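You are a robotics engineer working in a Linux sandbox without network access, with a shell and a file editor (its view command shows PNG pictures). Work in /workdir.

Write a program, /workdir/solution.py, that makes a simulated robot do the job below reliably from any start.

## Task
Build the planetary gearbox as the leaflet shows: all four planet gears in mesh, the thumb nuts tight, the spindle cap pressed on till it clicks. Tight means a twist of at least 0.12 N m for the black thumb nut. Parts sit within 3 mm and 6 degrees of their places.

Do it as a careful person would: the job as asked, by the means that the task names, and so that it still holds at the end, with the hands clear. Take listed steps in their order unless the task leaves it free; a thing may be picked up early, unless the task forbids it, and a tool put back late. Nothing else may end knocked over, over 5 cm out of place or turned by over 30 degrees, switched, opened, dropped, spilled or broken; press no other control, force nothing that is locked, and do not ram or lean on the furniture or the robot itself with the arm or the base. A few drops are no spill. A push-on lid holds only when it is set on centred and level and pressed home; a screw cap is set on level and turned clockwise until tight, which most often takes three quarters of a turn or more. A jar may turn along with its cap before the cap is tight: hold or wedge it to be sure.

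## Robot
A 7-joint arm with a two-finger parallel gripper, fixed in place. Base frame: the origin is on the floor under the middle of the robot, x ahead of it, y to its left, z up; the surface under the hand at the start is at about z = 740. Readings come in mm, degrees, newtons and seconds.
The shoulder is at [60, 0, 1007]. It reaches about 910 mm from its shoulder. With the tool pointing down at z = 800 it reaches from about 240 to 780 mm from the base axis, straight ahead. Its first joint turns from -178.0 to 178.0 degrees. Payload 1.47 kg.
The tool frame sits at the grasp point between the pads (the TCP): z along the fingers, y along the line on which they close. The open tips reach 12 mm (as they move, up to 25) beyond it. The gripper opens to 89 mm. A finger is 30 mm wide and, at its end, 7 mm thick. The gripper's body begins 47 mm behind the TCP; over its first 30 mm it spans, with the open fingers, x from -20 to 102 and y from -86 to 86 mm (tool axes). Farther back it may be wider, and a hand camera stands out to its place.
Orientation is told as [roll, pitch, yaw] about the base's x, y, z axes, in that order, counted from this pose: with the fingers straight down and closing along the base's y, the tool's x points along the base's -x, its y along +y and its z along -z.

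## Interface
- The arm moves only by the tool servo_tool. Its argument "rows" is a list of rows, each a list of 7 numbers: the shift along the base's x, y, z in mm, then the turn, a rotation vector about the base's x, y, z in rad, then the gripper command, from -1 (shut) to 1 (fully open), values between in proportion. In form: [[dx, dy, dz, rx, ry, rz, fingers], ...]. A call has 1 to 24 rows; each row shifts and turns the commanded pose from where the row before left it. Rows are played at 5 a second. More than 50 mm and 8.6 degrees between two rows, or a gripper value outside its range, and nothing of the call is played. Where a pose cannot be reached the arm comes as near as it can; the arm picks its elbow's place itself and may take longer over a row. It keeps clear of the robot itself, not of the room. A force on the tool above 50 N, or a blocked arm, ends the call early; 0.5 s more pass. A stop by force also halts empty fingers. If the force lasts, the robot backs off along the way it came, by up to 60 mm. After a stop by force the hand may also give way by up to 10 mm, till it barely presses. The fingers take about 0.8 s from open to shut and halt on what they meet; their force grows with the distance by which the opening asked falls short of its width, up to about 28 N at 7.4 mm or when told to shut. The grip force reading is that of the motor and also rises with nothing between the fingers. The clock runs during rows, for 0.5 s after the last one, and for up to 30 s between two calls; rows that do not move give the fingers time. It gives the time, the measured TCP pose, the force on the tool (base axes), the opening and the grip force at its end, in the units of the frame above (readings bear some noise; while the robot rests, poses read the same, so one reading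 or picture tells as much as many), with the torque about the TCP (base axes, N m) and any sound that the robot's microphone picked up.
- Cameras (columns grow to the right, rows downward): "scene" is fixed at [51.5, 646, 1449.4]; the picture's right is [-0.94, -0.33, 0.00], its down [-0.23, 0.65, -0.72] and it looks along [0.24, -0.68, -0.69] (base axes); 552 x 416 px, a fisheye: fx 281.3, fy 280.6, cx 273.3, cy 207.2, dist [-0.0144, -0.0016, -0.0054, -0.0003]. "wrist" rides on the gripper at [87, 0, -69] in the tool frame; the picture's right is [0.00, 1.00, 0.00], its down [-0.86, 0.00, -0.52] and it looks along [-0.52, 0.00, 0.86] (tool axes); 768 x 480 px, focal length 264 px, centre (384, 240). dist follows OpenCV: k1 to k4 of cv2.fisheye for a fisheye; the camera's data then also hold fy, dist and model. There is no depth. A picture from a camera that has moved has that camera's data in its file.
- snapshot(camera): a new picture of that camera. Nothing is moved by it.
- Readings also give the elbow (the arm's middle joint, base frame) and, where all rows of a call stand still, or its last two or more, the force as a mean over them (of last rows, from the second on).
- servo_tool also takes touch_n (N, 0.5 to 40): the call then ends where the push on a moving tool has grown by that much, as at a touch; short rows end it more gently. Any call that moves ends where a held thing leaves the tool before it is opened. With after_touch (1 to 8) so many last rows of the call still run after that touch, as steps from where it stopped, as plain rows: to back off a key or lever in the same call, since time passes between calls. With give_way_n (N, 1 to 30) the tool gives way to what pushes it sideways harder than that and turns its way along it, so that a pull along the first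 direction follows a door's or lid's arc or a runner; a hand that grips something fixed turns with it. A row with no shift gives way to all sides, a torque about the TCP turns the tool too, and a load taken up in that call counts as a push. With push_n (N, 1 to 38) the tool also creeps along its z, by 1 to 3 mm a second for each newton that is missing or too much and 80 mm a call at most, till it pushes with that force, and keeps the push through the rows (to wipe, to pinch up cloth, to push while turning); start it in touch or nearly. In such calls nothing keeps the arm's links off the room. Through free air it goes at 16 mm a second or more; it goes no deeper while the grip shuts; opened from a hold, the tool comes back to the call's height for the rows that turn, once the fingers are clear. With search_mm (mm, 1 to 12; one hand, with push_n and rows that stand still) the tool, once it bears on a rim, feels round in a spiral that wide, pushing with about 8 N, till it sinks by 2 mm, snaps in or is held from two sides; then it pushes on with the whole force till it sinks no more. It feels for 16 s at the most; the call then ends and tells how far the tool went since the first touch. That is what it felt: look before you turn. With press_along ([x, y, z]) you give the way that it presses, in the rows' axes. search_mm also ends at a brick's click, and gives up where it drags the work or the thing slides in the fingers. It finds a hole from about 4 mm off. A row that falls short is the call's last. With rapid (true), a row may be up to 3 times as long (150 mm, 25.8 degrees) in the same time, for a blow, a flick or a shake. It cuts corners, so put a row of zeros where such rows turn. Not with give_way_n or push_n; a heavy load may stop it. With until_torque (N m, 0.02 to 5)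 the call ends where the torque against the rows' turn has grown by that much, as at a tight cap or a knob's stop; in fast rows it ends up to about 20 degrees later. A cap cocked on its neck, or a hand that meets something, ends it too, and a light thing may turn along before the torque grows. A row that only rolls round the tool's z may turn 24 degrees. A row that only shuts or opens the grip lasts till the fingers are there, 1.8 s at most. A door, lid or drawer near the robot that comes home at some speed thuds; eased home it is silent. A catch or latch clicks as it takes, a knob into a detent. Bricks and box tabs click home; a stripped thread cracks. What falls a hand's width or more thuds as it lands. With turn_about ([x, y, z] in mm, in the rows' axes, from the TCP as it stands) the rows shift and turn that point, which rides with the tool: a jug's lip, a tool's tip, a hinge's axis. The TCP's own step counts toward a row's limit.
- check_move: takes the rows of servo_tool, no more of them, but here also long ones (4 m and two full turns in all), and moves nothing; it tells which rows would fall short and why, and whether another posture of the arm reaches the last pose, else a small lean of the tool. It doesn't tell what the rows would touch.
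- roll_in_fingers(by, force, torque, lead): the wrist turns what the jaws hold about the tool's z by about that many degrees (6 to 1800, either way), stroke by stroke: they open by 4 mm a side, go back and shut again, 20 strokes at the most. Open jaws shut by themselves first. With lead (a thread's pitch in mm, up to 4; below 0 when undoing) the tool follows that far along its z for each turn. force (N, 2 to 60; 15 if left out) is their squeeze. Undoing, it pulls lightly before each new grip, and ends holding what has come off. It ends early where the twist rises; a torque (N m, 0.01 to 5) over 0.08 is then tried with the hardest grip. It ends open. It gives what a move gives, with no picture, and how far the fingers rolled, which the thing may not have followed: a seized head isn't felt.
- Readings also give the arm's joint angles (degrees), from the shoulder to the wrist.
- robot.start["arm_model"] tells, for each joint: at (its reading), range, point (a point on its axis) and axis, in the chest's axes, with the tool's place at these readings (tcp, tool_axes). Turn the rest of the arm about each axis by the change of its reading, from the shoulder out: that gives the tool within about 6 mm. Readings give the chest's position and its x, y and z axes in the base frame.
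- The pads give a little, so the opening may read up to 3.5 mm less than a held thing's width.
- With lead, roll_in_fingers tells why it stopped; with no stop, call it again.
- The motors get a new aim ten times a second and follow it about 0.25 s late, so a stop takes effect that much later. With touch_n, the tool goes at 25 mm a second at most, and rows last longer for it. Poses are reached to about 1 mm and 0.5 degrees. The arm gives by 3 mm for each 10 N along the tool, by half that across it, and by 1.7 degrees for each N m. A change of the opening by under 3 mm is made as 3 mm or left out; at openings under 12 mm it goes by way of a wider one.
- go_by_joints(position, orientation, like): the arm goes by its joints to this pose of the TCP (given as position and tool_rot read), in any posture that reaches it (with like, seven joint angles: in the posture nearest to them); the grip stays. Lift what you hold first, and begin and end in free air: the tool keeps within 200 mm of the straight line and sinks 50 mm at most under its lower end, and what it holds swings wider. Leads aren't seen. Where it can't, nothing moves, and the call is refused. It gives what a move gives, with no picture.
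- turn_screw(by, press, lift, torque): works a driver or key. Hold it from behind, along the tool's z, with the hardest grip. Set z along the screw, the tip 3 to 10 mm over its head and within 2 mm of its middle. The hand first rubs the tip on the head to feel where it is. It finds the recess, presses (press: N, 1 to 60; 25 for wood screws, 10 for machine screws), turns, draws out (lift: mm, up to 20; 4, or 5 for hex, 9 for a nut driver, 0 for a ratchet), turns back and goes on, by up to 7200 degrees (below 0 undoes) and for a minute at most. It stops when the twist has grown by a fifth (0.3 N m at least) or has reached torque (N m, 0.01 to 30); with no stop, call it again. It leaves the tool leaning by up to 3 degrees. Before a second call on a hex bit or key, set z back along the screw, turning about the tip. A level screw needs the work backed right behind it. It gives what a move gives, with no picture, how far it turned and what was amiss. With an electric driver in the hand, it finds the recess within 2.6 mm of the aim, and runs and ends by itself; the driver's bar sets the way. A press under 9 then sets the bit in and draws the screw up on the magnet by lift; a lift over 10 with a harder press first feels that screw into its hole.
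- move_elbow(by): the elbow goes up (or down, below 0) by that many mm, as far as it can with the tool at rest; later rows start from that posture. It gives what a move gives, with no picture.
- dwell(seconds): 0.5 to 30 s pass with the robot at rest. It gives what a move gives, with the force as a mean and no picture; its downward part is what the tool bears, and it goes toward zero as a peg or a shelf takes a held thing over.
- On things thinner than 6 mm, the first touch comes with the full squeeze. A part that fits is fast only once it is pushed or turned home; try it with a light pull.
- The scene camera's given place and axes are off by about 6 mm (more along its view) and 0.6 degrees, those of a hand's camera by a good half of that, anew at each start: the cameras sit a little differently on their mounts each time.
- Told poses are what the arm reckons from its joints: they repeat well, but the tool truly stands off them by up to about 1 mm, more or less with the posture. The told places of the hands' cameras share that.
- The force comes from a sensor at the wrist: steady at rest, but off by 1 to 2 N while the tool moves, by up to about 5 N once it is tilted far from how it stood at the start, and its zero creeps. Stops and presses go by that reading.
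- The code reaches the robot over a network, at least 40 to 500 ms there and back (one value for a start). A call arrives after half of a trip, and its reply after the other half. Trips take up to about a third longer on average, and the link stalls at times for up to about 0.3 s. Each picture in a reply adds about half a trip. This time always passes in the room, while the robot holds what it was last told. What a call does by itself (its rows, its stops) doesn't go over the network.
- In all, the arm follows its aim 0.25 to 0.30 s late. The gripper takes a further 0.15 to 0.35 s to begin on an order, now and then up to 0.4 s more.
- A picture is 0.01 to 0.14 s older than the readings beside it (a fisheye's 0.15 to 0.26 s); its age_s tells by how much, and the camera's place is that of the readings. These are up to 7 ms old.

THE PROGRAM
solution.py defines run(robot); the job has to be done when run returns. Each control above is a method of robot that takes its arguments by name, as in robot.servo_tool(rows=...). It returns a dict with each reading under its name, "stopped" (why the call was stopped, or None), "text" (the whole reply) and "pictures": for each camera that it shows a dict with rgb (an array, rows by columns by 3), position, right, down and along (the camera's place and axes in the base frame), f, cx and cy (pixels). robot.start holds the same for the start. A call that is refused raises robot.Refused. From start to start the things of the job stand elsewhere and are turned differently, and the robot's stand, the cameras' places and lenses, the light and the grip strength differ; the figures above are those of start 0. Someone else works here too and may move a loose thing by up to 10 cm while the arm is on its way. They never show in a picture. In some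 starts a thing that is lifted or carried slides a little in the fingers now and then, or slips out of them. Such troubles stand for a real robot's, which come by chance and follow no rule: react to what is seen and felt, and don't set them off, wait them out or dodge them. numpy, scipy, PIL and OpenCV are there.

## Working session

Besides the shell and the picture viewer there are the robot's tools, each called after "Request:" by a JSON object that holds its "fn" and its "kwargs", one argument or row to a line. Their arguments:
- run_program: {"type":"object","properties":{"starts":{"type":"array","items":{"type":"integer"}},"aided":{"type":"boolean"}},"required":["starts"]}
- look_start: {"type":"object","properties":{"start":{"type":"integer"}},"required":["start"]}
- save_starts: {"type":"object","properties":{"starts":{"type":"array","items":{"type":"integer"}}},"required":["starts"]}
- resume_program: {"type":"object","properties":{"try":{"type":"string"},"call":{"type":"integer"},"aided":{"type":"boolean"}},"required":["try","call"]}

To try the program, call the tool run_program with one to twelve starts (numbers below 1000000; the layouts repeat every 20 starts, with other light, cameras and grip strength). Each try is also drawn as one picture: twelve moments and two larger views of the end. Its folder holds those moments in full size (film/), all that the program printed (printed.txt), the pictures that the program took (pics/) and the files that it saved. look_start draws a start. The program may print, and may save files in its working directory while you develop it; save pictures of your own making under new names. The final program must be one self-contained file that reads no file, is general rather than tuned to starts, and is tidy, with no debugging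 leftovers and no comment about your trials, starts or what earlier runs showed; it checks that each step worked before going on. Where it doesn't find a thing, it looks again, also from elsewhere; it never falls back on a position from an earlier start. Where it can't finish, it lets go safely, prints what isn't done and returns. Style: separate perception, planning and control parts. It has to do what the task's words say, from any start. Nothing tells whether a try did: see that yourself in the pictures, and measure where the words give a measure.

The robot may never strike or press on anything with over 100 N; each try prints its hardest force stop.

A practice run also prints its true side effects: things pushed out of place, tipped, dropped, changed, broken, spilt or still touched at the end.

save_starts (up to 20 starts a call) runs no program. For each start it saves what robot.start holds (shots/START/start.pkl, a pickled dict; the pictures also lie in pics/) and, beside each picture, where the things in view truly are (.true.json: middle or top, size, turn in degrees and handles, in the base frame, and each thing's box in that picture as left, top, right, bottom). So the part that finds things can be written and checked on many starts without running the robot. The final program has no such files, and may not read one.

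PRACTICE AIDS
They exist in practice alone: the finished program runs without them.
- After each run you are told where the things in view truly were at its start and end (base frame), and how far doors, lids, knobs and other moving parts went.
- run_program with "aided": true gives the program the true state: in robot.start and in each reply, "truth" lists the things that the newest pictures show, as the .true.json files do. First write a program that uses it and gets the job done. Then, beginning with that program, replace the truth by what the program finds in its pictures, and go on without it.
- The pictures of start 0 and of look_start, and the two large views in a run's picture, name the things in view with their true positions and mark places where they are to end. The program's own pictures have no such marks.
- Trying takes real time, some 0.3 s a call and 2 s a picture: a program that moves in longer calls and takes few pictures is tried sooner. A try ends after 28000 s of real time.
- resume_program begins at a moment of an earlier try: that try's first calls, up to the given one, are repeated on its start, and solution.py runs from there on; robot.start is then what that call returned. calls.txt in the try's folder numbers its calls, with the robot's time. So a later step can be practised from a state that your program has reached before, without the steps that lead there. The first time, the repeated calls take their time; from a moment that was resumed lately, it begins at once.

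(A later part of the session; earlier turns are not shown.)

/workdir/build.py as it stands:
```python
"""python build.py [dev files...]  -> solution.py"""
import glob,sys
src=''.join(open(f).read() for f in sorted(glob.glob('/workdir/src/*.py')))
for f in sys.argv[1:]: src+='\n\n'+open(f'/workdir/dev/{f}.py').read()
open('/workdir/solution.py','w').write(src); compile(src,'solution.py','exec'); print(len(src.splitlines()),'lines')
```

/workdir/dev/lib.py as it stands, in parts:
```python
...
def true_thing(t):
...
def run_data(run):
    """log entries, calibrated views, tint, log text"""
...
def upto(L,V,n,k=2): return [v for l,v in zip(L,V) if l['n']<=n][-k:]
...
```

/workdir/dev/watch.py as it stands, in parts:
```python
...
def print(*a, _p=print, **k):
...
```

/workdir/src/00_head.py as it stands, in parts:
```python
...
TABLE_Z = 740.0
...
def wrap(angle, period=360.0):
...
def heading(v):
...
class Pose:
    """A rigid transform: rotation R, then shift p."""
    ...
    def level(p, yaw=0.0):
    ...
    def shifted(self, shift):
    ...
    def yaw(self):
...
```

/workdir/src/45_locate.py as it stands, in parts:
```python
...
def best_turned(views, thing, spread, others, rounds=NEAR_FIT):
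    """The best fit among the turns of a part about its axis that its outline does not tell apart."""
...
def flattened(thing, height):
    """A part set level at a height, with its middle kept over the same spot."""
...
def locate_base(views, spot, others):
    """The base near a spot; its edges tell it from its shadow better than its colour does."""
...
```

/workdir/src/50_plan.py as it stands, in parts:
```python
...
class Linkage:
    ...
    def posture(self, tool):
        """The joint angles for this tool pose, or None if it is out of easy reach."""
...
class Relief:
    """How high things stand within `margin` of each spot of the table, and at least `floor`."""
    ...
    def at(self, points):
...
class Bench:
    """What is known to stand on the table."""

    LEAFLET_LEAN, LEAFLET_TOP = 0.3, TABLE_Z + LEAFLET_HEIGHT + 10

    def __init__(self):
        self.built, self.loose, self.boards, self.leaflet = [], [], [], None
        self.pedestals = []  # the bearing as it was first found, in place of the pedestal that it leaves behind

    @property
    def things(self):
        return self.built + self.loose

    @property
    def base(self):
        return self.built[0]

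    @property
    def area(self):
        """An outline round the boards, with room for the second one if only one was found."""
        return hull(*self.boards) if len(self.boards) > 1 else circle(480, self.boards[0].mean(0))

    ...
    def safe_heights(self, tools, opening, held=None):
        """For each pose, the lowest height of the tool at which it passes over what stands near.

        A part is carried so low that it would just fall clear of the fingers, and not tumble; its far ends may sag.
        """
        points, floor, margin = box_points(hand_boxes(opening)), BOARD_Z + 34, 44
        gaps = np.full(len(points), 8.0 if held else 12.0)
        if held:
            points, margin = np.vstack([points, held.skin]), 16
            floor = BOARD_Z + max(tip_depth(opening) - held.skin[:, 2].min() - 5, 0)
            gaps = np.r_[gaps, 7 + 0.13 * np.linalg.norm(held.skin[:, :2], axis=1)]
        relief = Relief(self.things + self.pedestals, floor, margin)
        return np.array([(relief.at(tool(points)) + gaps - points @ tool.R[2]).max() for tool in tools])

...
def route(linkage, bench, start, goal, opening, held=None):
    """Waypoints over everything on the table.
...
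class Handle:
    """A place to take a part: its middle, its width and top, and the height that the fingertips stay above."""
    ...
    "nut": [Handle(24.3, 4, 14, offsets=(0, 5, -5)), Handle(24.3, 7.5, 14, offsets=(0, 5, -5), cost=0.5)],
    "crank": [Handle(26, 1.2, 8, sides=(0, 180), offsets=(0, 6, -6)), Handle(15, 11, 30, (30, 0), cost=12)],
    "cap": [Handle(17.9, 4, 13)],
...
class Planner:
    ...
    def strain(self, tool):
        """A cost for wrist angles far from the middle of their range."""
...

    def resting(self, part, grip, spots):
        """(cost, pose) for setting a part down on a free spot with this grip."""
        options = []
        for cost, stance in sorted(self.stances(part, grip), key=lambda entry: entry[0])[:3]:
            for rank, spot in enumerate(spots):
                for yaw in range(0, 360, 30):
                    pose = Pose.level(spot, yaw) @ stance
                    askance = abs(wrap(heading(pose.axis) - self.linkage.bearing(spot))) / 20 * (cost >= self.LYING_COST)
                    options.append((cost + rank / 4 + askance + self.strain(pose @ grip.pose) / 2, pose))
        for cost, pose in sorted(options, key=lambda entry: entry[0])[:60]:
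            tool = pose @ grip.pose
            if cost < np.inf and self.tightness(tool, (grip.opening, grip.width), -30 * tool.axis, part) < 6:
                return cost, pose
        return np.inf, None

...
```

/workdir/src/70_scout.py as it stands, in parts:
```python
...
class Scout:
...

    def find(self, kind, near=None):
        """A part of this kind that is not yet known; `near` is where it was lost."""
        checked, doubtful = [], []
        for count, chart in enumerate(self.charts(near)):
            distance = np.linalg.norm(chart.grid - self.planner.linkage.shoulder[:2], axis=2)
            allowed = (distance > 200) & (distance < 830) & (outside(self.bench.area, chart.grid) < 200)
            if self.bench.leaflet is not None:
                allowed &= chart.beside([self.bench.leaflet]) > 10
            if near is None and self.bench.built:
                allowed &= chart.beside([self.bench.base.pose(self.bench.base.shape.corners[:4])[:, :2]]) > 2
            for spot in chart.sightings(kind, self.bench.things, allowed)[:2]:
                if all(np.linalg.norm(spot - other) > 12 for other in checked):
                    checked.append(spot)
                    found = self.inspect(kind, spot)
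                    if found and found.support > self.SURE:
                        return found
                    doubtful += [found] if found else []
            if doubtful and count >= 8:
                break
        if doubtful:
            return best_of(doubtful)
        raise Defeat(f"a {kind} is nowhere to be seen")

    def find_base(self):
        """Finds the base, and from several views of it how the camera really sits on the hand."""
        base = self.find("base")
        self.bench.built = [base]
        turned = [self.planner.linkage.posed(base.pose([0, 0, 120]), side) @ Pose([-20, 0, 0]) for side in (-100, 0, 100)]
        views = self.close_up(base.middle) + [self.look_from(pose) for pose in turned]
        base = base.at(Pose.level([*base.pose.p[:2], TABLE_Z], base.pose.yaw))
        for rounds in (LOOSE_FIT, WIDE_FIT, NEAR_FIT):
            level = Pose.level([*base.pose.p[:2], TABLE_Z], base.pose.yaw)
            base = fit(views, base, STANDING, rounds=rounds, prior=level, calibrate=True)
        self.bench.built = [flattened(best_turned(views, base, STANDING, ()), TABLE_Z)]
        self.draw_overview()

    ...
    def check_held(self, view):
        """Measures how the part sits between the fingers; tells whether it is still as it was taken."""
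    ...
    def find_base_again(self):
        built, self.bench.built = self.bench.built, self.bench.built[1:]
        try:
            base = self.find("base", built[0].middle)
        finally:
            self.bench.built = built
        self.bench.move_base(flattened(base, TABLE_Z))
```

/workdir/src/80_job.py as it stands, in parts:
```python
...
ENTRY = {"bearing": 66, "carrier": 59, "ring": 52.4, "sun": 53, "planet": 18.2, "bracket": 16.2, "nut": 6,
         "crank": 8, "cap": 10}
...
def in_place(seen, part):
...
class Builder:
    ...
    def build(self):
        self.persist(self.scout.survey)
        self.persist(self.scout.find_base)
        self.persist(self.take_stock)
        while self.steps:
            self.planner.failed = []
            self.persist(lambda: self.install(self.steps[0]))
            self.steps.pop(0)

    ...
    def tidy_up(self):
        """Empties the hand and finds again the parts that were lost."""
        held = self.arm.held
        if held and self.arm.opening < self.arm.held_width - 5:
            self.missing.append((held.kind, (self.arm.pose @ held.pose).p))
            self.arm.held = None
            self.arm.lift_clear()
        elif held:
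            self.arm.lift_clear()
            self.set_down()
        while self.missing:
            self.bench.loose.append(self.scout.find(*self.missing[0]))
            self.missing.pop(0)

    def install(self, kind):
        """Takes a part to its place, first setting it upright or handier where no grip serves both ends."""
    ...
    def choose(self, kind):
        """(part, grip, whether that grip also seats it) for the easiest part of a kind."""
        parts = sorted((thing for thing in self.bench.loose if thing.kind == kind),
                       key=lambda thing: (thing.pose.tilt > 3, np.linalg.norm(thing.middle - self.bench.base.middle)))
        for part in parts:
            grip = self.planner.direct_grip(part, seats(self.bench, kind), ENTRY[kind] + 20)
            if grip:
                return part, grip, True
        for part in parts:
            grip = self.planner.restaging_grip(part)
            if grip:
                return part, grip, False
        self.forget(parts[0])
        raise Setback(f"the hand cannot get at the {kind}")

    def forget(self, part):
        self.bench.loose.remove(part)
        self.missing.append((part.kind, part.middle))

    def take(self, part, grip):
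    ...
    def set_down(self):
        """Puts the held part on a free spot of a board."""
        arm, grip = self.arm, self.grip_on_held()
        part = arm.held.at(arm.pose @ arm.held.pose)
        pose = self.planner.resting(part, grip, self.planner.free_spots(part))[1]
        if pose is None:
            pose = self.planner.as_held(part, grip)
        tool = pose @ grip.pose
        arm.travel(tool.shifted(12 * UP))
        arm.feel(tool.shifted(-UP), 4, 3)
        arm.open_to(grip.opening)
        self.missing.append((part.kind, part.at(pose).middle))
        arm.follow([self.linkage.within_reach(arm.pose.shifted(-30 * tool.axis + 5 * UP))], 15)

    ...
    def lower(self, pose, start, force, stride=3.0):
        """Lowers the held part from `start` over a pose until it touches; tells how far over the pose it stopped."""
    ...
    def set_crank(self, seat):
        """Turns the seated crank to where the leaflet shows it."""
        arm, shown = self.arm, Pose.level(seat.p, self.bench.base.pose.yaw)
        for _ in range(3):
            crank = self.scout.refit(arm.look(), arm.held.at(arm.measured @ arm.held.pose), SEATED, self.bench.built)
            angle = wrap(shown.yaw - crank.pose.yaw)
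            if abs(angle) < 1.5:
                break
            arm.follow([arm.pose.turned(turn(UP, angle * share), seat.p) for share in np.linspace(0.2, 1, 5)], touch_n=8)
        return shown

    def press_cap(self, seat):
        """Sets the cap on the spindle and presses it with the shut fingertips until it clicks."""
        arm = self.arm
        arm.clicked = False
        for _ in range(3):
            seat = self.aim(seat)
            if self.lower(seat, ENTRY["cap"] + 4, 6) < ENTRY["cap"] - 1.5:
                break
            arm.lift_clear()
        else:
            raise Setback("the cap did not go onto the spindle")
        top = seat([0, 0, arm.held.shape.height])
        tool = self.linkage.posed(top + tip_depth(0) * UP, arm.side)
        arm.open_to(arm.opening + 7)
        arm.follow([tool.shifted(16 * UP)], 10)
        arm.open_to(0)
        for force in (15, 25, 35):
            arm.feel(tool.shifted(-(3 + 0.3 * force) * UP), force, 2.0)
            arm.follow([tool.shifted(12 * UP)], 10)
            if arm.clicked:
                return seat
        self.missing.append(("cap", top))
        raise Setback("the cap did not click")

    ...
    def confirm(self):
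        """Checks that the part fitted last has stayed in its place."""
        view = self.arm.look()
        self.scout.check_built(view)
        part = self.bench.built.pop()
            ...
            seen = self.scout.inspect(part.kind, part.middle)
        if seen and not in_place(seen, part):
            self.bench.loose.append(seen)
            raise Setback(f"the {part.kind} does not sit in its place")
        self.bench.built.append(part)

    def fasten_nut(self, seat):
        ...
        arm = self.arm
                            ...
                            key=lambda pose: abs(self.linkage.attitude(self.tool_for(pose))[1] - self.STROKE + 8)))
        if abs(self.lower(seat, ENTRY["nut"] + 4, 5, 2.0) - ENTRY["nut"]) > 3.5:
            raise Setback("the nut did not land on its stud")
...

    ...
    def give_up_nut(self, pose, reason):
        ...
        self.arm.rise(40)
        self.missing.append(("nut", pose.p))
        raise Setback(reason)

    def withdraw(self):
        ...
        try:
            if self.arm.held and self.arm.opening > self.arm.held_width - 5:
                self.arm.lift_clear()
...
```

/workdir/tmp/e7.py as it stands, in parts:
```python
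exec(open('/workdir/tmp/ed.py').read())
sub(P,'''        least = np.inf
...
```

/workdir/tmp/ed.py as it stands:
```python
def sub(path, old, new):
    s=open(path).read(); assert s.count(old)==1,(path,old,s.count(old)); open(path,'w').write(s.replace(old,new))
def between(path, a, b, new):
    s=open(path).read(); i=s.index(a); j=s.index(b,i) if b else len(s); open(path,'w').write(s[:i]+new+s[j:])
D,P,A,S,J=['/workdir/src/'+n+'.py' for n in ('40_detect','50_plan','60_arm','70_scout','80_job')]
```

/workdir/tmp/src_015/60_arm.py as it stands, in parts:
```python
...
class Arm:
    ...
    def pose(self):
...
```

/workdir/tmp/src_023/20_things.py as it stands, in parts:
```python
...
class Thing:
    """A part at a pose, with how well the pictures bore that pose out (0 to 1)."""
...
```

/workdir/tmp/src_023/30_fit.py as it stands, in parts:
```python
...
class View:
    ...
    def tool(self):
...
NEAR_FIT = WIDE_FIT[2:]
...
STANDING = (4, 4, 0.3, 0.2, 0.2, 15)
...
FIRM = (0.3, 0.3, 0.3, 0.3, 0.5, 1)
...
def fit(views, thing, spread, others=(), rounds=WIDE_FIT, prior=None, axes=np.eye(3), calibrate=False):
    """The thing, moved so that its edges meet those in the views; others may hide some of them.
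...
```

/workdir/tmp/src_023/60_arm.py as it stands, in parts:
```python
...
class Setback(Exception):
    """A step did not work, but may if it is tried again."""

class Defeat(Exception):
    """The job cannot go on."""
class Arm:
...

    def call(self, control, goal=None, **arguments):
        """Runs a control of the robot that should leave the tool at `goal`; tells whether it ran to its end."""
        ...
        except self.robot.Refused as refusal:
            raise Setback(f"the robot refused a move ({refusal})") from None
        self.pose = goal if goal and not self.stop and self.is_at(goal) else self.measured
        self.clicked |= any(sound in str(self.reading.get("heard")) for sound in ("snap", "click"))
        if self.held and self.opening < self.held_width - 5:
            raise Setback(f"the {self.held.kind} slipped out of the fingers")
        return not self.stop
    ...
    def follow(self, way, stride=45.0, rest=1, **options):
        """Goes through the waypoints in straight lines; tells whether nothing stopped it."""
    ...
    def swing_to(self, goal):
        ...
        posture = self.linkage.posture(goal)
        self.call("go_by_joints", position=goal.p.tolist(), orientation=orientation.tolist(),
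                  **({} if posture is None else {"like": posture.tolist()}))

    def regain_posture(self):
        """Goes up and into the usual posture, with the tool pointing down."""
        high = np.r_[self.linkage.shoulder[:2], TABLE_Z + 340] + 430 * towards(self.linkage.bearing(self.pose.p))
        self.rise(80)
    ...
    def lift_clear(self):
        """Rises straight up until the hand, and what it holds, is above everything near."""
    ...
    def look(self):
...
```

```bash
cd /workdir && cat runs/02*/log.txt runs/017*/log.txt | grep -oE "\{'[a-z][^}]*\} .{0,110}" | grep -v "^{'\(n\|touch_n\|until\|push\|position\|camera\)" | sed -E 's/[-0-9.]+/N/g' | cut -c1-230 | sort | uniq -c | sort -rn | head; cat runs/02*/log.txt | grep -oE "q \[[^]]*\] (\{.*\})? [a-z].{5,100}" | sed -E 's/q \[[^]]*\] (\{.*\})? //; s/[-0-9.]+/N/g' | sort | uniq -c | sort -rn | head
```

```text
    705 {'stopped in row N': "the force on the tool changed by as much as was asked; the commanded pose now lies on the row's line, as far along as the tool got"} stopped in row N: the force on the tool changed by as much as was asked; th
     86 {'stops so far': 'N, the hardest at N N'}  
     59 {'stopped in row N': 'the torque grew by the amount asked; the commanded pose is now the measured one'} stopped in row N: the torque grew by the amount asked; the commanded pose is now the measured one 
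     19 {'stopped in row N': 'the held thing left the tool; the commanded pose is now the measured one'} stopped in row N: the held thing left the tool; the commanded pose is now the measured one 
     17 {'stops so far': 'N, the hardest at N N', 'stopped in row N': 'the force on the tool passed its limit at N N (the readings are from after the stop); the commanded pose is now the measured one'} stopped in row N: the force on the t
     11 {'out of reach, approached as far as the arm can': 'row N (row N: joint N, N at its end (N is at the shoulder); short by N mm and N degrees)'}  
      9 {'the tool went since the first touch': [N, N, N]}  
      9 {'heard': 'snap', 'stopped in row N': "the force on the tool changed by as much as was asked; the commanded pose now lies on the row's line, as far along as the tool got"} stopped in row N: the force on the tool changed by as much
      4 {'heard': 'thud'}  
      3 {'the tool went since the first touch': [N, N, N], 'stopped in row N': 'it sank and bears again, or is held from two sides; the commanded pose is now the measured one'} stopped in row N: it sank and bears again, or is held from tw
    413 stopped in row N: the force on the tool changed by as much as was asked; the commanded pose now lies 
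     63 stopped in row N: the force on the tool changed by as much as was asked; the commanded pose now lies
     18 stopped in row N: the torque grew by the amount asked; the commanded pose is now the measured one 
     16 stopped in row N: the force on the tool passed its limit at N N (the readings are from after the st
     13 stopped in row N: the held thing left the tool; the commanded pose is now the measured one 
      2 stopped in row N: the force on the tool passed its limit at N N (the readings are from after the sto
      2 stopped in row N: it sank and bears again, or is held from two sides; the commanded pose is now the m
```

```bash
cd /workdir && grep -h "left the tool" runs/02*/log.txt runs/01[57]*/log.txt | grep -oE " w [0-9.]+ [0-9.]+" | tr '\n' ';'; echo; n=$(grep -n "choose (crank)" runs/023_start104/log.txt | tail -1 | cut -d: -f1); sed -n "$n,+38p" runs/023_start104/log.txt | sed -E 's/ q \[[^]]*\]//; s/ T \[[^]]*\]//' | cut -c1-210 | grep -v snap
```

```text
 w 0.0 19.0; w 0.0 21.9; w 48.0 0.1; w 0.0 22.6; w 0.0 22.3; w 0.0 20.3; w 0.0 22.5; w 0.0 20.2; w 0.0 19.0; w 0.0 18.0; w 0.0 20.0; w 0.0 18.3; w 0.0 22.9; w 0.0 22.5; w 0.0 23.0; w 0.0 22.9; w 0.0 16.9; w 0.0 23.3; w 0.0 21.2; w 0.0 23.3; w 0.0 19.6; w 0.0 18.8; w 0.0 22.3; w 0.0 18.1; w 0.0 21.8; w 0.0 23.0;
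[1247s #704] == choose (crank) -> (<crank p[550.43 223.96 750.25] yaw-83.8 tilt0.3 s0.75>, <grip w15 c12.3 lean0 p[33.5  2.  36.1]>, True)  cpu2.4
[1254s #705]    servo_tool {'n': 12, 'd': [53.5, -72.3, -3.5]} -> [555.8, 191.0, 846.9] [0.2, 0.2, 126.1] F [-0.37, 0.0, -0.21] w 23.6 0.1   
[1254s #706] == seen crank [-0.3  0.3  0.1] [ 0.2  0.  -0.3] s0.65
[1256s #707]    servo_tool {'n': 3, 'd': [0.2, 0.0, -35.7]} -> [556.2, 191.3, 811.1] [0.3, 0.1, 125.8] F [-0.4, 0.1, -0.2] w 23.6 0.1   
[1258s #708]    servo_tool {'touch_n': 5, 'n': 6, 'd': [-0.1, 0.0, -25.0]} -> [556.1, 191.4, 786.4] [0.3, 0.1, 125.8] F [-0.3, 0.1, -0.3] w 23.6 0.1   
[1259s #709]    servo_tool {'n': 2, 'd': [0.0, 0.0, 0.0]} -> [556.1, 191.6, 786.4] [0.3, 0.1, 125.8] F [-0.41, 0.02, -0.35] w 14.8 26.8   
[1261s #710]    servo_tool {'n': 5, 'd': [0.0, 0.0, 73.1]} -> [556.0, 191.6, 859.6] [0.2, -0.2, 125.8] F [-0.3, 0.1, -0.6] w 14.8 27.4   
[1261s #711] == check_held  -> False p[-27.1 -14.9  40. ] axis[-9.1  0.4] yaw29.3 s0.64 cpu0.0
[1264s #712]    servo_tool {'n': 8, 'd': [-51.7, -6.2, 4.3]} -> [504.4, 184.7, 863.6] [0.3, -9.2, 145.6] F [-0.41, 0.01, -0.23] w 14.8 27.0   
[1264s #713] == check_held  -> True p[-27.  -14.8  40.1] axis[-9.2  0.3] yaw29.4 s0.61 cpu0.1
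[1264s #713] == check_built  -> True [('base', [483.7, 217.0], -63.2, 0.78), ('carrier', [483.6, 216.7], 2.6, 0.57), ('sun', [483.2, 216.5], 1.5, 0.46)] cpu0.3
[1266s #714]    servo_tool {'n': 4, 'd': [-0.8, 2.2, -19.5]} -> [503.3, 186.8, 844.0] [0.3, -9.2, 147.2] F [-0.37, -0.09, -0.43] w 14.8 26.8   
[1267s #715]    servo_tool {'touch_n': 6, 'n': 7, 'd': [0.0, 0.0, -16.0]} -> [503.9, 187.5, 840.0] [0.3, -9.2, 147.3] F [-0.5, -0.1, -0.3] w 14.8 27.1 {'stopped in row 4': "the force on the tool changed by as m
[1267s #715] == lower  -> 7.66  cpu0.0
[1268s #716]    servo_tool {'n': 3, 'd': [-0.2, -0.8, 1.4]} -> [503.3, 186.4, 842.3] [0.3, -9.2, 147.2] F [-0.34, 0.08, -0.36] w 14.8 26.9   
[1270s #717]    servo_tool {'touch_n': 13, 'n': 8, 'd': [0.0, 0.0, -13.2]} -> [506.4, 185.4, 833.1] [0.0, -9.2, 147.2] F [0.7, -2.2, 7.7] w 14.8 26.8   
[1270s #717] == lower  -> 0.84  cpu0.0
[1270s #718] == seen crank [ 0.2  0.3 -1.2] [-0.8 -0.8 -2.5] s0.35
[1272s #719]    servo_tool {'n': 2, 'd': [0.0, 0.0, 0.0]} -> [506.2, 185.4, 833.2] [0.0, -9.2, 147.2] F [-0.5, 0.01, 0.05] w 21.6 0.0   
[1274s #720]    servo_tool {'n': 3, 'd': [0.0, 0.0, 35.1]} -> [503.7, 186.5, 864.1] [0.4, -9.1, 147.2] F [-0.3, 0.1, -0.4] w 21.6 0.0   
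[1274s #721] == check_built  -> True [('base', [483.9, 216.8], -63.2, 0.78), ('carrier', [483.7, 216.5], 2.6, 0.57), ('sun', [483.3, 216.3], 1.5, 0.46)] cpu0.1
[1274s #721] == seen crank [ 0.1 -0.1 -0.4] [-0.9  0.1 -0.6] s0.37
[1277s #722]    servo_tool {'n': 12, 'd': [-17.2, -30.0, -13.9]} -> [485.7, 156.6, 850.3] [-0.3, -0.1, -153.0] F [-0.35, 0.12, -0.23] w 88.4 0.1   
[1279s #724]    servo_tool {'n': 5, 'd': [-49.1, 98.1, -0.3]} -> [436.8, 254.5, 849.8] [0.1, 0.1, -152.8] F [-0.54, 0.44, -0.38] w 88.4 0.1   
[1279s #725] == inspect (crank, [483.88 216.78 813.  ]) -> None  cpu1.3
[1279s #725] == put_on   TRUTH base [484.0, 216.0, 778.0] y-63 t0 cpu2.0
[1279s #725] == choose (cap) -> (<cap p[377.78 398.65 758.34] yaw-4.3 tilt91.5 s0.76>, <grip w18 c2.0 lean90 p[-20.2  -0.1  16. ]>, False)  cpu2.4
[1285s #726]    servo_tool {'n': 10, 'd': [-40.7, 142.6, -12.1]} -> [396.4, 397.8, 838.1] [0.1, -1.5, 175.9] F [-0.24, 0.31, -0.23] w 26.4 0.0   
[1285s #727] == seen cap [-0.1  0.  -0.1] [-0.  -0.2 -0.1] s0.74
[1287s #728]    servo_tool {'n': 3, 'd': [-1.7, -0.4, -34.9]} -> [393.9, 397.0, 803.2] [0.1, -1.5, 175.9] F [-0.5, 0.2, -0.3] w 26.4 0.1   
[1289s #729]    servo_tool {'touch_n': 5, 'n': 7, 'd': [-0.6, 0.0, -25.0]} -> [393.6, 396.9, 778.0] [0.1, -1.5, 175.9] F [-0.3, -0.1, -0.2] w 26.4 0.0   
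```

```bash
cd /workdir && cat > tmp/e8.py <<'E'
exec(open('/workdir/tmp/ed.py').read())
sub(P,", Handle(15, 11, 30, (30, 0), cost=12)],","],")
sub(P,'''                    askance = abs(wrap(heading(pose.axis) - self.linkage.bearing(spot))) / 20 * (cost >= self.LYING_COST)
                    options.append((cost + rank / 4 + askance + self.strain(pose @ grip.pose) / 2, pose))
''','''                    unhandy = self.unhandiness(part.at(pose), cost >= self.LYING_COST)
                    options.append((cost + rank / 4 + unhandy + self.strain(pose @ grip.pose) / 2, pose))
''')
sub(P,'''    def resting(self, part''','''    def unhandiness(self, part, lying):
        """A cost for being hard to take again: a lying part best points away from the robot, the crank across."""
        bearing = self.linkage.bearing(part.pose.p)
        if lying:
            return abs(wrap(heading(part.pose.axis) - bearing)) / 20
        return abs(wrap(part.pose.yaw - bearing - 90, 180)) / 20 if part.kind == "crank" else 0.0

    def resting(self, part''')
sub(P,'''leaves behind
''','''leaves behind
        self.strays = []  # lost things, where they were last known to be
        self.caution = 0.0  # how much higher than usual the hand travels
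''')
sub(P,"Relief(self.things + self.pedestals, floor, margin)","Relief(self.things + self.pedestals + self.strays, floor, margin)")
sub(P,"(relief.at(tool(points)) + gaps - points @ tool.R[2]).max() for tool in tools])","(relief.at(tool(points)) + gaps - points @ tool.R[2]).max() for tool in tools]) + self.caution")
sub(A,'''class Defeat(Exception):''','''class Refusal(Setback):
    """The robot would not make a move."""


class Defeat(Exception):''')
sub(A,'raise Setback(f"the robot refused','raise Refusal(f"the robot refused')
sub(A,'''        if self.held and self.opening < self.held_width - 5:
            raise''','''        if "passed its limit" in self.stop or "blocked" in self.stop:
            self.bench.caution = min(self.bench.caution + 40, 120)
        if self.has_lost_hold:
            raise''')
sub(A,'''    def call(self, control''','''    @property
    def has_lost_hold(self):
        return self.held is not None and self.opening < self.held_width - 5

    def call(self, control''')
sub(A,'''        self.call("go_by_joints", position=goal.p.tolist(), orientation=orientation.tolist(),
                  **({} if posture is None else {"like": posture.tolist()}))
''','''        try:
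            self.call("go_by_joints", position=goal.p.tolist(), orientation=orientation.tolist(),
                      **({} if posture is None else {"like": posture.tolist()}))
        except Refusal:
            self.follow(route(self.linkage, self.bench, self.pose, goal, self.opening, self.held))
''')
sub(S,'''        built, self.bench.built = self.bench.built, self.bench.built[1:]
''','''        """Finds the base after it has been moved, keeping well above it meanwhile."""
        self.bench.caution = max(self.bench.caution, 60)
        built, self.bench.built = self.bench.built, []
''')
sub(S,"(distance < 830)","(distance < 850)")
sub(J,'''        if held and self.arm.opening < self.arm.held_width - 5:
            self.missing.append((held.kind, (self.arm.pose @ held.pose).p))
''','''        if self.arm.has_lost_hold:
            self.lose(held.at(self.arm.pose @ held.pose))
''')
sub(J,'''            self.missing.pop(0)
''','''            self.missing.pop(0)
        self.bench.strays = []
''')
sub(J,'''    def forget(self, part):
        self.bench.loose.remove(part)
        self.missing.append((part.kind, part.middle))
''','''    def lose(self, part):
        """Notes that a part has to be sought, and is to be kept clear of till it is found."""
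        self.bench.loose = [thing for thing in self.bench.loose if thing is not part]
        self.bench.strays.append(part)
        self.missing.append((part.kind, part.middle))
''')
s=open(J).read().replace('self.forget(','self.lose('); open(J,'w').write(s)
sub(J,"self.missing.append((part.kind, part.at(pose).middle))","self.lose(part.at(pose))")
sub(J,'self.missing.append(("cap", top))','self.lose(Thing("cap", seat))')
sub(J,'self.missing.append(("nut", pose.p))','self.lose(Thing("nut", pose))')
sub(J,"self.planner.failed = []\n","self.planner.failed, self.bench.caution = [], 0.0\n")
sub(J,"if self.arm.held and self.arm.opening > self.arm.held_width - 5:","if self.arm.held and not self.arm.has_lost_hold:")
sub(J,'''        if abs(self.lower(seat, ENTRY["nut"] + 4, 5, 2.0) - ENTRY["nut"]) > 3.5:''','''        if not -2.4 < self.lower(seat, ENTRY["nut"] + 4, 5, 2.0) - ENTRY["nut"] < 2:''')
sub(J,'''        if seen and not in_place(seen, part):
            self.bench.loose.append(seen)
''','''        if seen is None:
            self.lose(part)
            raise Setback(f"the {part.kind} has left its place")
        if not in_place(seen, part):
            self.bench.loose.append(seen)
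''')
sub(J,'''            angle = wrap(shown.yaw - crank.pose.yaw)
''','''            if crank.support < 0.42 or crank.pose.tilt > 6:
                arm.lift_clear()
                self.scout.check_held(arm.look())
                raise Setback("the crank tipped in the fingers")
            angle = wrap(shown.yaw - crank.pose.yaw)
''')
E
python tmp/e8.py; python build.py; grep -h "seen crank" runs/01[57]*/log.txt runs/023*/log.txt | grep -oE "s0\.[0-9]+" | sort | head -12 | tr '\n' ' '
```

```text
2134 lines
s0.35 s0.37 s0.51 s0.51 s0.51 s0.52 s0.55 s0.56 s0.57 s0.57 s0.57 s0.58 
```

```bash
cd /workdir && cat > tmp/t41.py <<'E'
exec(open('/workdir/dev/lib.py').read())
for run,n in (('023_start104',725),('023_start110',341),('023_start118',579)):
    L,V,tint,txt=run_data(run); l=[l for l in L if l['n']<=n][-1]; t=true_thing([t for t in l['truth'] if t['name']=='gearbox base'][0])
    r=locate_base(upto(L,V,n),t.middle+[5,-4,0],[]); print(r.pose.p-t.pose.p,wrap(r.pose.yaw-t.pose.yaw),r.support)
    m=re.search(r'#(\d+)\] == find_base +\(<base p\[([^\]]*)\] yaw(\S+)',txt); b=Thing('base',Pose.level(np.array(m[2].split(),float),float(m[3])))
    print([round(fit([v],b,FIRM,(),NEAR_FIT).support,2) for v in upto(L,V,int(m[1]),5)])
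E
python tmp/t41.py
```

```text
[ 0.26 -0.44 -0.24] -0.260208419788853 0.5190986927547782Traceback (most recent call last):
  File "/workdir/tmp/t41.py", line 5, in <module>
    m=re.search(r'#(\d+)\] == find_base +\(<base p\[([^\]]*)\] yaw(\S+)',txt); b=Thing('base',Pose.level(np.array(m[2].split(),float),float(m[3])))
                                                                                                                  ~^^^
TypeError: 'NoneType' object is not subscriptable
```

```bash
cd /workdir && sed -i 's/== find_base +\\(<base/== find_base .*?<base/' tmp/t41.py && python tmp/t41.py
```

```text
[ 0.26 -0.44 -0.24] -0.260208419788853 0.5190986927547782
[np.float64(0.77), np.float64(0.78), np.float64(0.78), np.float64(0.8), np.float64(0.77)]
[-1.37  1.99 -0.87] 0.4920115661190323 0.6064690753697047
[np.float64(0.75), np.float64(0.77), np.float64(0.78), np.float64(0.78), np.float64(0.75)]
[ 0.48 -0.29 -0.43] 0.17429486064582989 0.5068081337824032
[np.float64(0.77), np.float64(0.77), np.float64(0.76), np.float64(0.79), np.float64(0.78)]
```

```bash
cd /workdir && cat > tmp/e9.py <<'E'
exec(open('/workdir/tmp/ed.py').read())
sub(S,'''    def find(self, kind, near=None):
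        """A part of this kind that is not yet known; `near` is where it was lost."""''','''    def find(self, kind, near=None, enough=SURE):
        """A part of this kind that is not yet known; `near` is where it was lost, `enough` the support that settles it."""''')
sub(S,'if found and found.support > self.SURE:','if found and found.support > enough:')
sub(S,'self.find("base", built[0].middle)','self.find("base", built[0].middle, self.LIKELY)')
sub(S,'''        self.bench.built = [flattened(best_turned(views, base, STANDING, ()), TABLE_Z)]
''','''        base = flattened(best_turned(views, base, STANDING, ()), TABLE_Z)
        if min(fit([view], base, FIRM, (), NEAR_FIT).support for view in views) < 0.38:
            self.arm.mount.error, self.bench.built = Pose(), []
            raise Setback("the views of the base do not agree")
        self.bench.built = [base]
''')
E
python tmp/e9.py; cat > tmp/t42.py <<'E'
exec(open('/workdir/dev/lib.py').read())
from multiprocessing import Pool
def one(run):
    L,V,tint,txt=run_data(run)
    m=re.search(r'#(\d+)\] == find_base .*?<base p\[([^\]]*)\] yaw(\S+)',txt); b=Thing('base',Pose.level(np.array(m[2].split(),float),float(m[3])))
    W=upto(L,V,int(m[1]),5)
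    return round(float(min(fit([v],b,FIRM,(),NEAR_FIT).support for v in W)),2), round(float(max(fit([v],b.at(b.pose.shifted([30,20,0])),FIRM,(),NEAR_FIT).support for v in W)),2)
with Pool(2) as p: print(sorted(p.map(one,[d[5:] for r in ('015','017','023') for d in sorted(glob.glob(f'runs/{r}_*'))])))
E
python tmp/t42.py; (timeout 500 python tmp/t8.py 0 1 2 3 4 5 6 7 8 9 > tmp/o1.txt 2>&1 & timeout 500 python tmp/t8.py 10 11 12 13 14 15 16 17 18 19 > tmp/o2.txt 2>&1; wait); cat tmp/o1.txt tmp/o2.txt | sed -E 's/ q\[[^]]*\]//g' | cut -c1-520
```

```text
[(0.64, 0.06), (0.65, 0.06), (0.69, 0.1), (0.69, 0.11), (0.7, 0.24), (0.71, 0.06), (0.71, 0.09), (0.72, 0.04), (0.72, 0.07), (0.72, 0.1), (0.72, 0.13), (0.72, 0.28), (0.73, 0.09), (0.73, 0.11), (0.73, 0.12), (0.73, 0.13), (0.73, 0.13), (0.74, 0.05), (0.74, 0.08), (0.74, 0.24), (0.74, 0.3), (0.75, 0.07), (0.75, 0.07), (0.75, 0.11), (0.75, 0.17), (0.75, 0.26), (0.76, 0.07), (0.76, 0.1), (0.76, 0.1), (0.76, 0.12), (0.76, 0.12), (0.76, 0.24), (0.77, 0.15), (0.77, 0.16), (0.78, 0.11), (0.78, 0.15)]
0 carrier(t0 gc0.0 ln0 sd36 cl2.8/6.0 4.4s) planet(t0 gc0.0 ln0 sd-13 cl6.0/1.5 1.9s) planet(t0 gc0.0 ln0 sd-1 cl6.0/1.5 2.6s) planet(t23 gc0.0 ln23 sd-4 cl6.0/1.5 2.1s) planet(t26 gc0.0 ln26 sd2 cl6.0/1.5 2.6s)
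1 carrier(t0 gc0.0 ln0 sd-17 cl3.2/6.0 2.9s) ring(t9 gc0.6 ln9 sd40 cl6.0/6.0 0.1s) planet(t0 gc0.0 ln0 sd-0 cl6.0/1.5 1.8s) planet(t0 gc0.2 ln0 sd-8 cl6.0/1.5 2.5s) planet(t0 gc0.0 ln0 sd-6 cl6.0/1.5 1.9s) RESTAGE planet(t28 ln17 sd-38 cl6.0 -> tip20 drop0.0 ln[  6. -24.   0.] sd13 0.1+4.7s) planet(t0 gc0.0 ln0 sd0 cl6.0/1.5 2.3s) nut(t46 gc0.8 ln46 sd-44 cl3.7/6.0 2.3s)
2 carrier(t0 gc0.0 ln0 sd28 cl3.2/6.0 3.6s) ring(t9 gc0.6 ln9 sd-65 cl6.0/6.0 0.1s) planet(t0 gc0.0 ln0 sd11 cl6.0/1.5 2.3s) planet(t0 gc0.0 ln0 sd7 cl6.0/1.5 2.5s) planet(t0 gc0.0 ln0 sd5 cl6.0/1.5 2.2s) planet(t28 gc0.0 ln28 sd8 cl6.0/1.5 2.4s) nut(t0 gc0.5 ln0 sd-3 cl6.0/6.0 1.5s)
Traceback (most recent call last):
  File "/workdir/tmp/t8.py", line 5, in <module>
    P,T=B[s]; K=Linkage(pickle.load(open(f'shots/{s}/start.pkl','rb'))); b=Bench(); pl=Planner(K,b)
        ~^^^
KeyError: 3
10 carrier(t17 gc2.0 ln14 sd-54 cl3.9/6.0 2.9s) planet(t0 gc0.0 ln0 sd6 cl6.0/1.5 2.8s) planet(t0 gc0.0 ln0 sd-1 cl6.0/1.5 2.2s) planet(t1 gc0.0 ln1 sd-4 cl6.0/1.5 2.7s) RESTAGE planet(t125 ln20 sd-139 cl3.9 -> tip40 drop0.0 ln[-44. -48.   0.] sd-42 0.1+1.3s) planet(t0 gc0.0 ln0 sd-11 cl6.0/1.5 2.0s) nut(t15 gc0.5 ln15 sd-40 cl4.5/6.0 2.2s)
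Traceback (most recent call last):
  File "/workdir/tmp/t8.py", line 5, in <module>
    P,T=B[s]; K=Linkage(pickle.load(open(f'shots/{s}/start.pkl','rb'))); b=Bench(); pl=Planner(K,b)
        ~^^^
KeyError: 11
```

```bash
cd /workdir && python build.py watch trace && python -m pyflakes solution.py 2>/dev/null | head
```

```text
2223 lines
```

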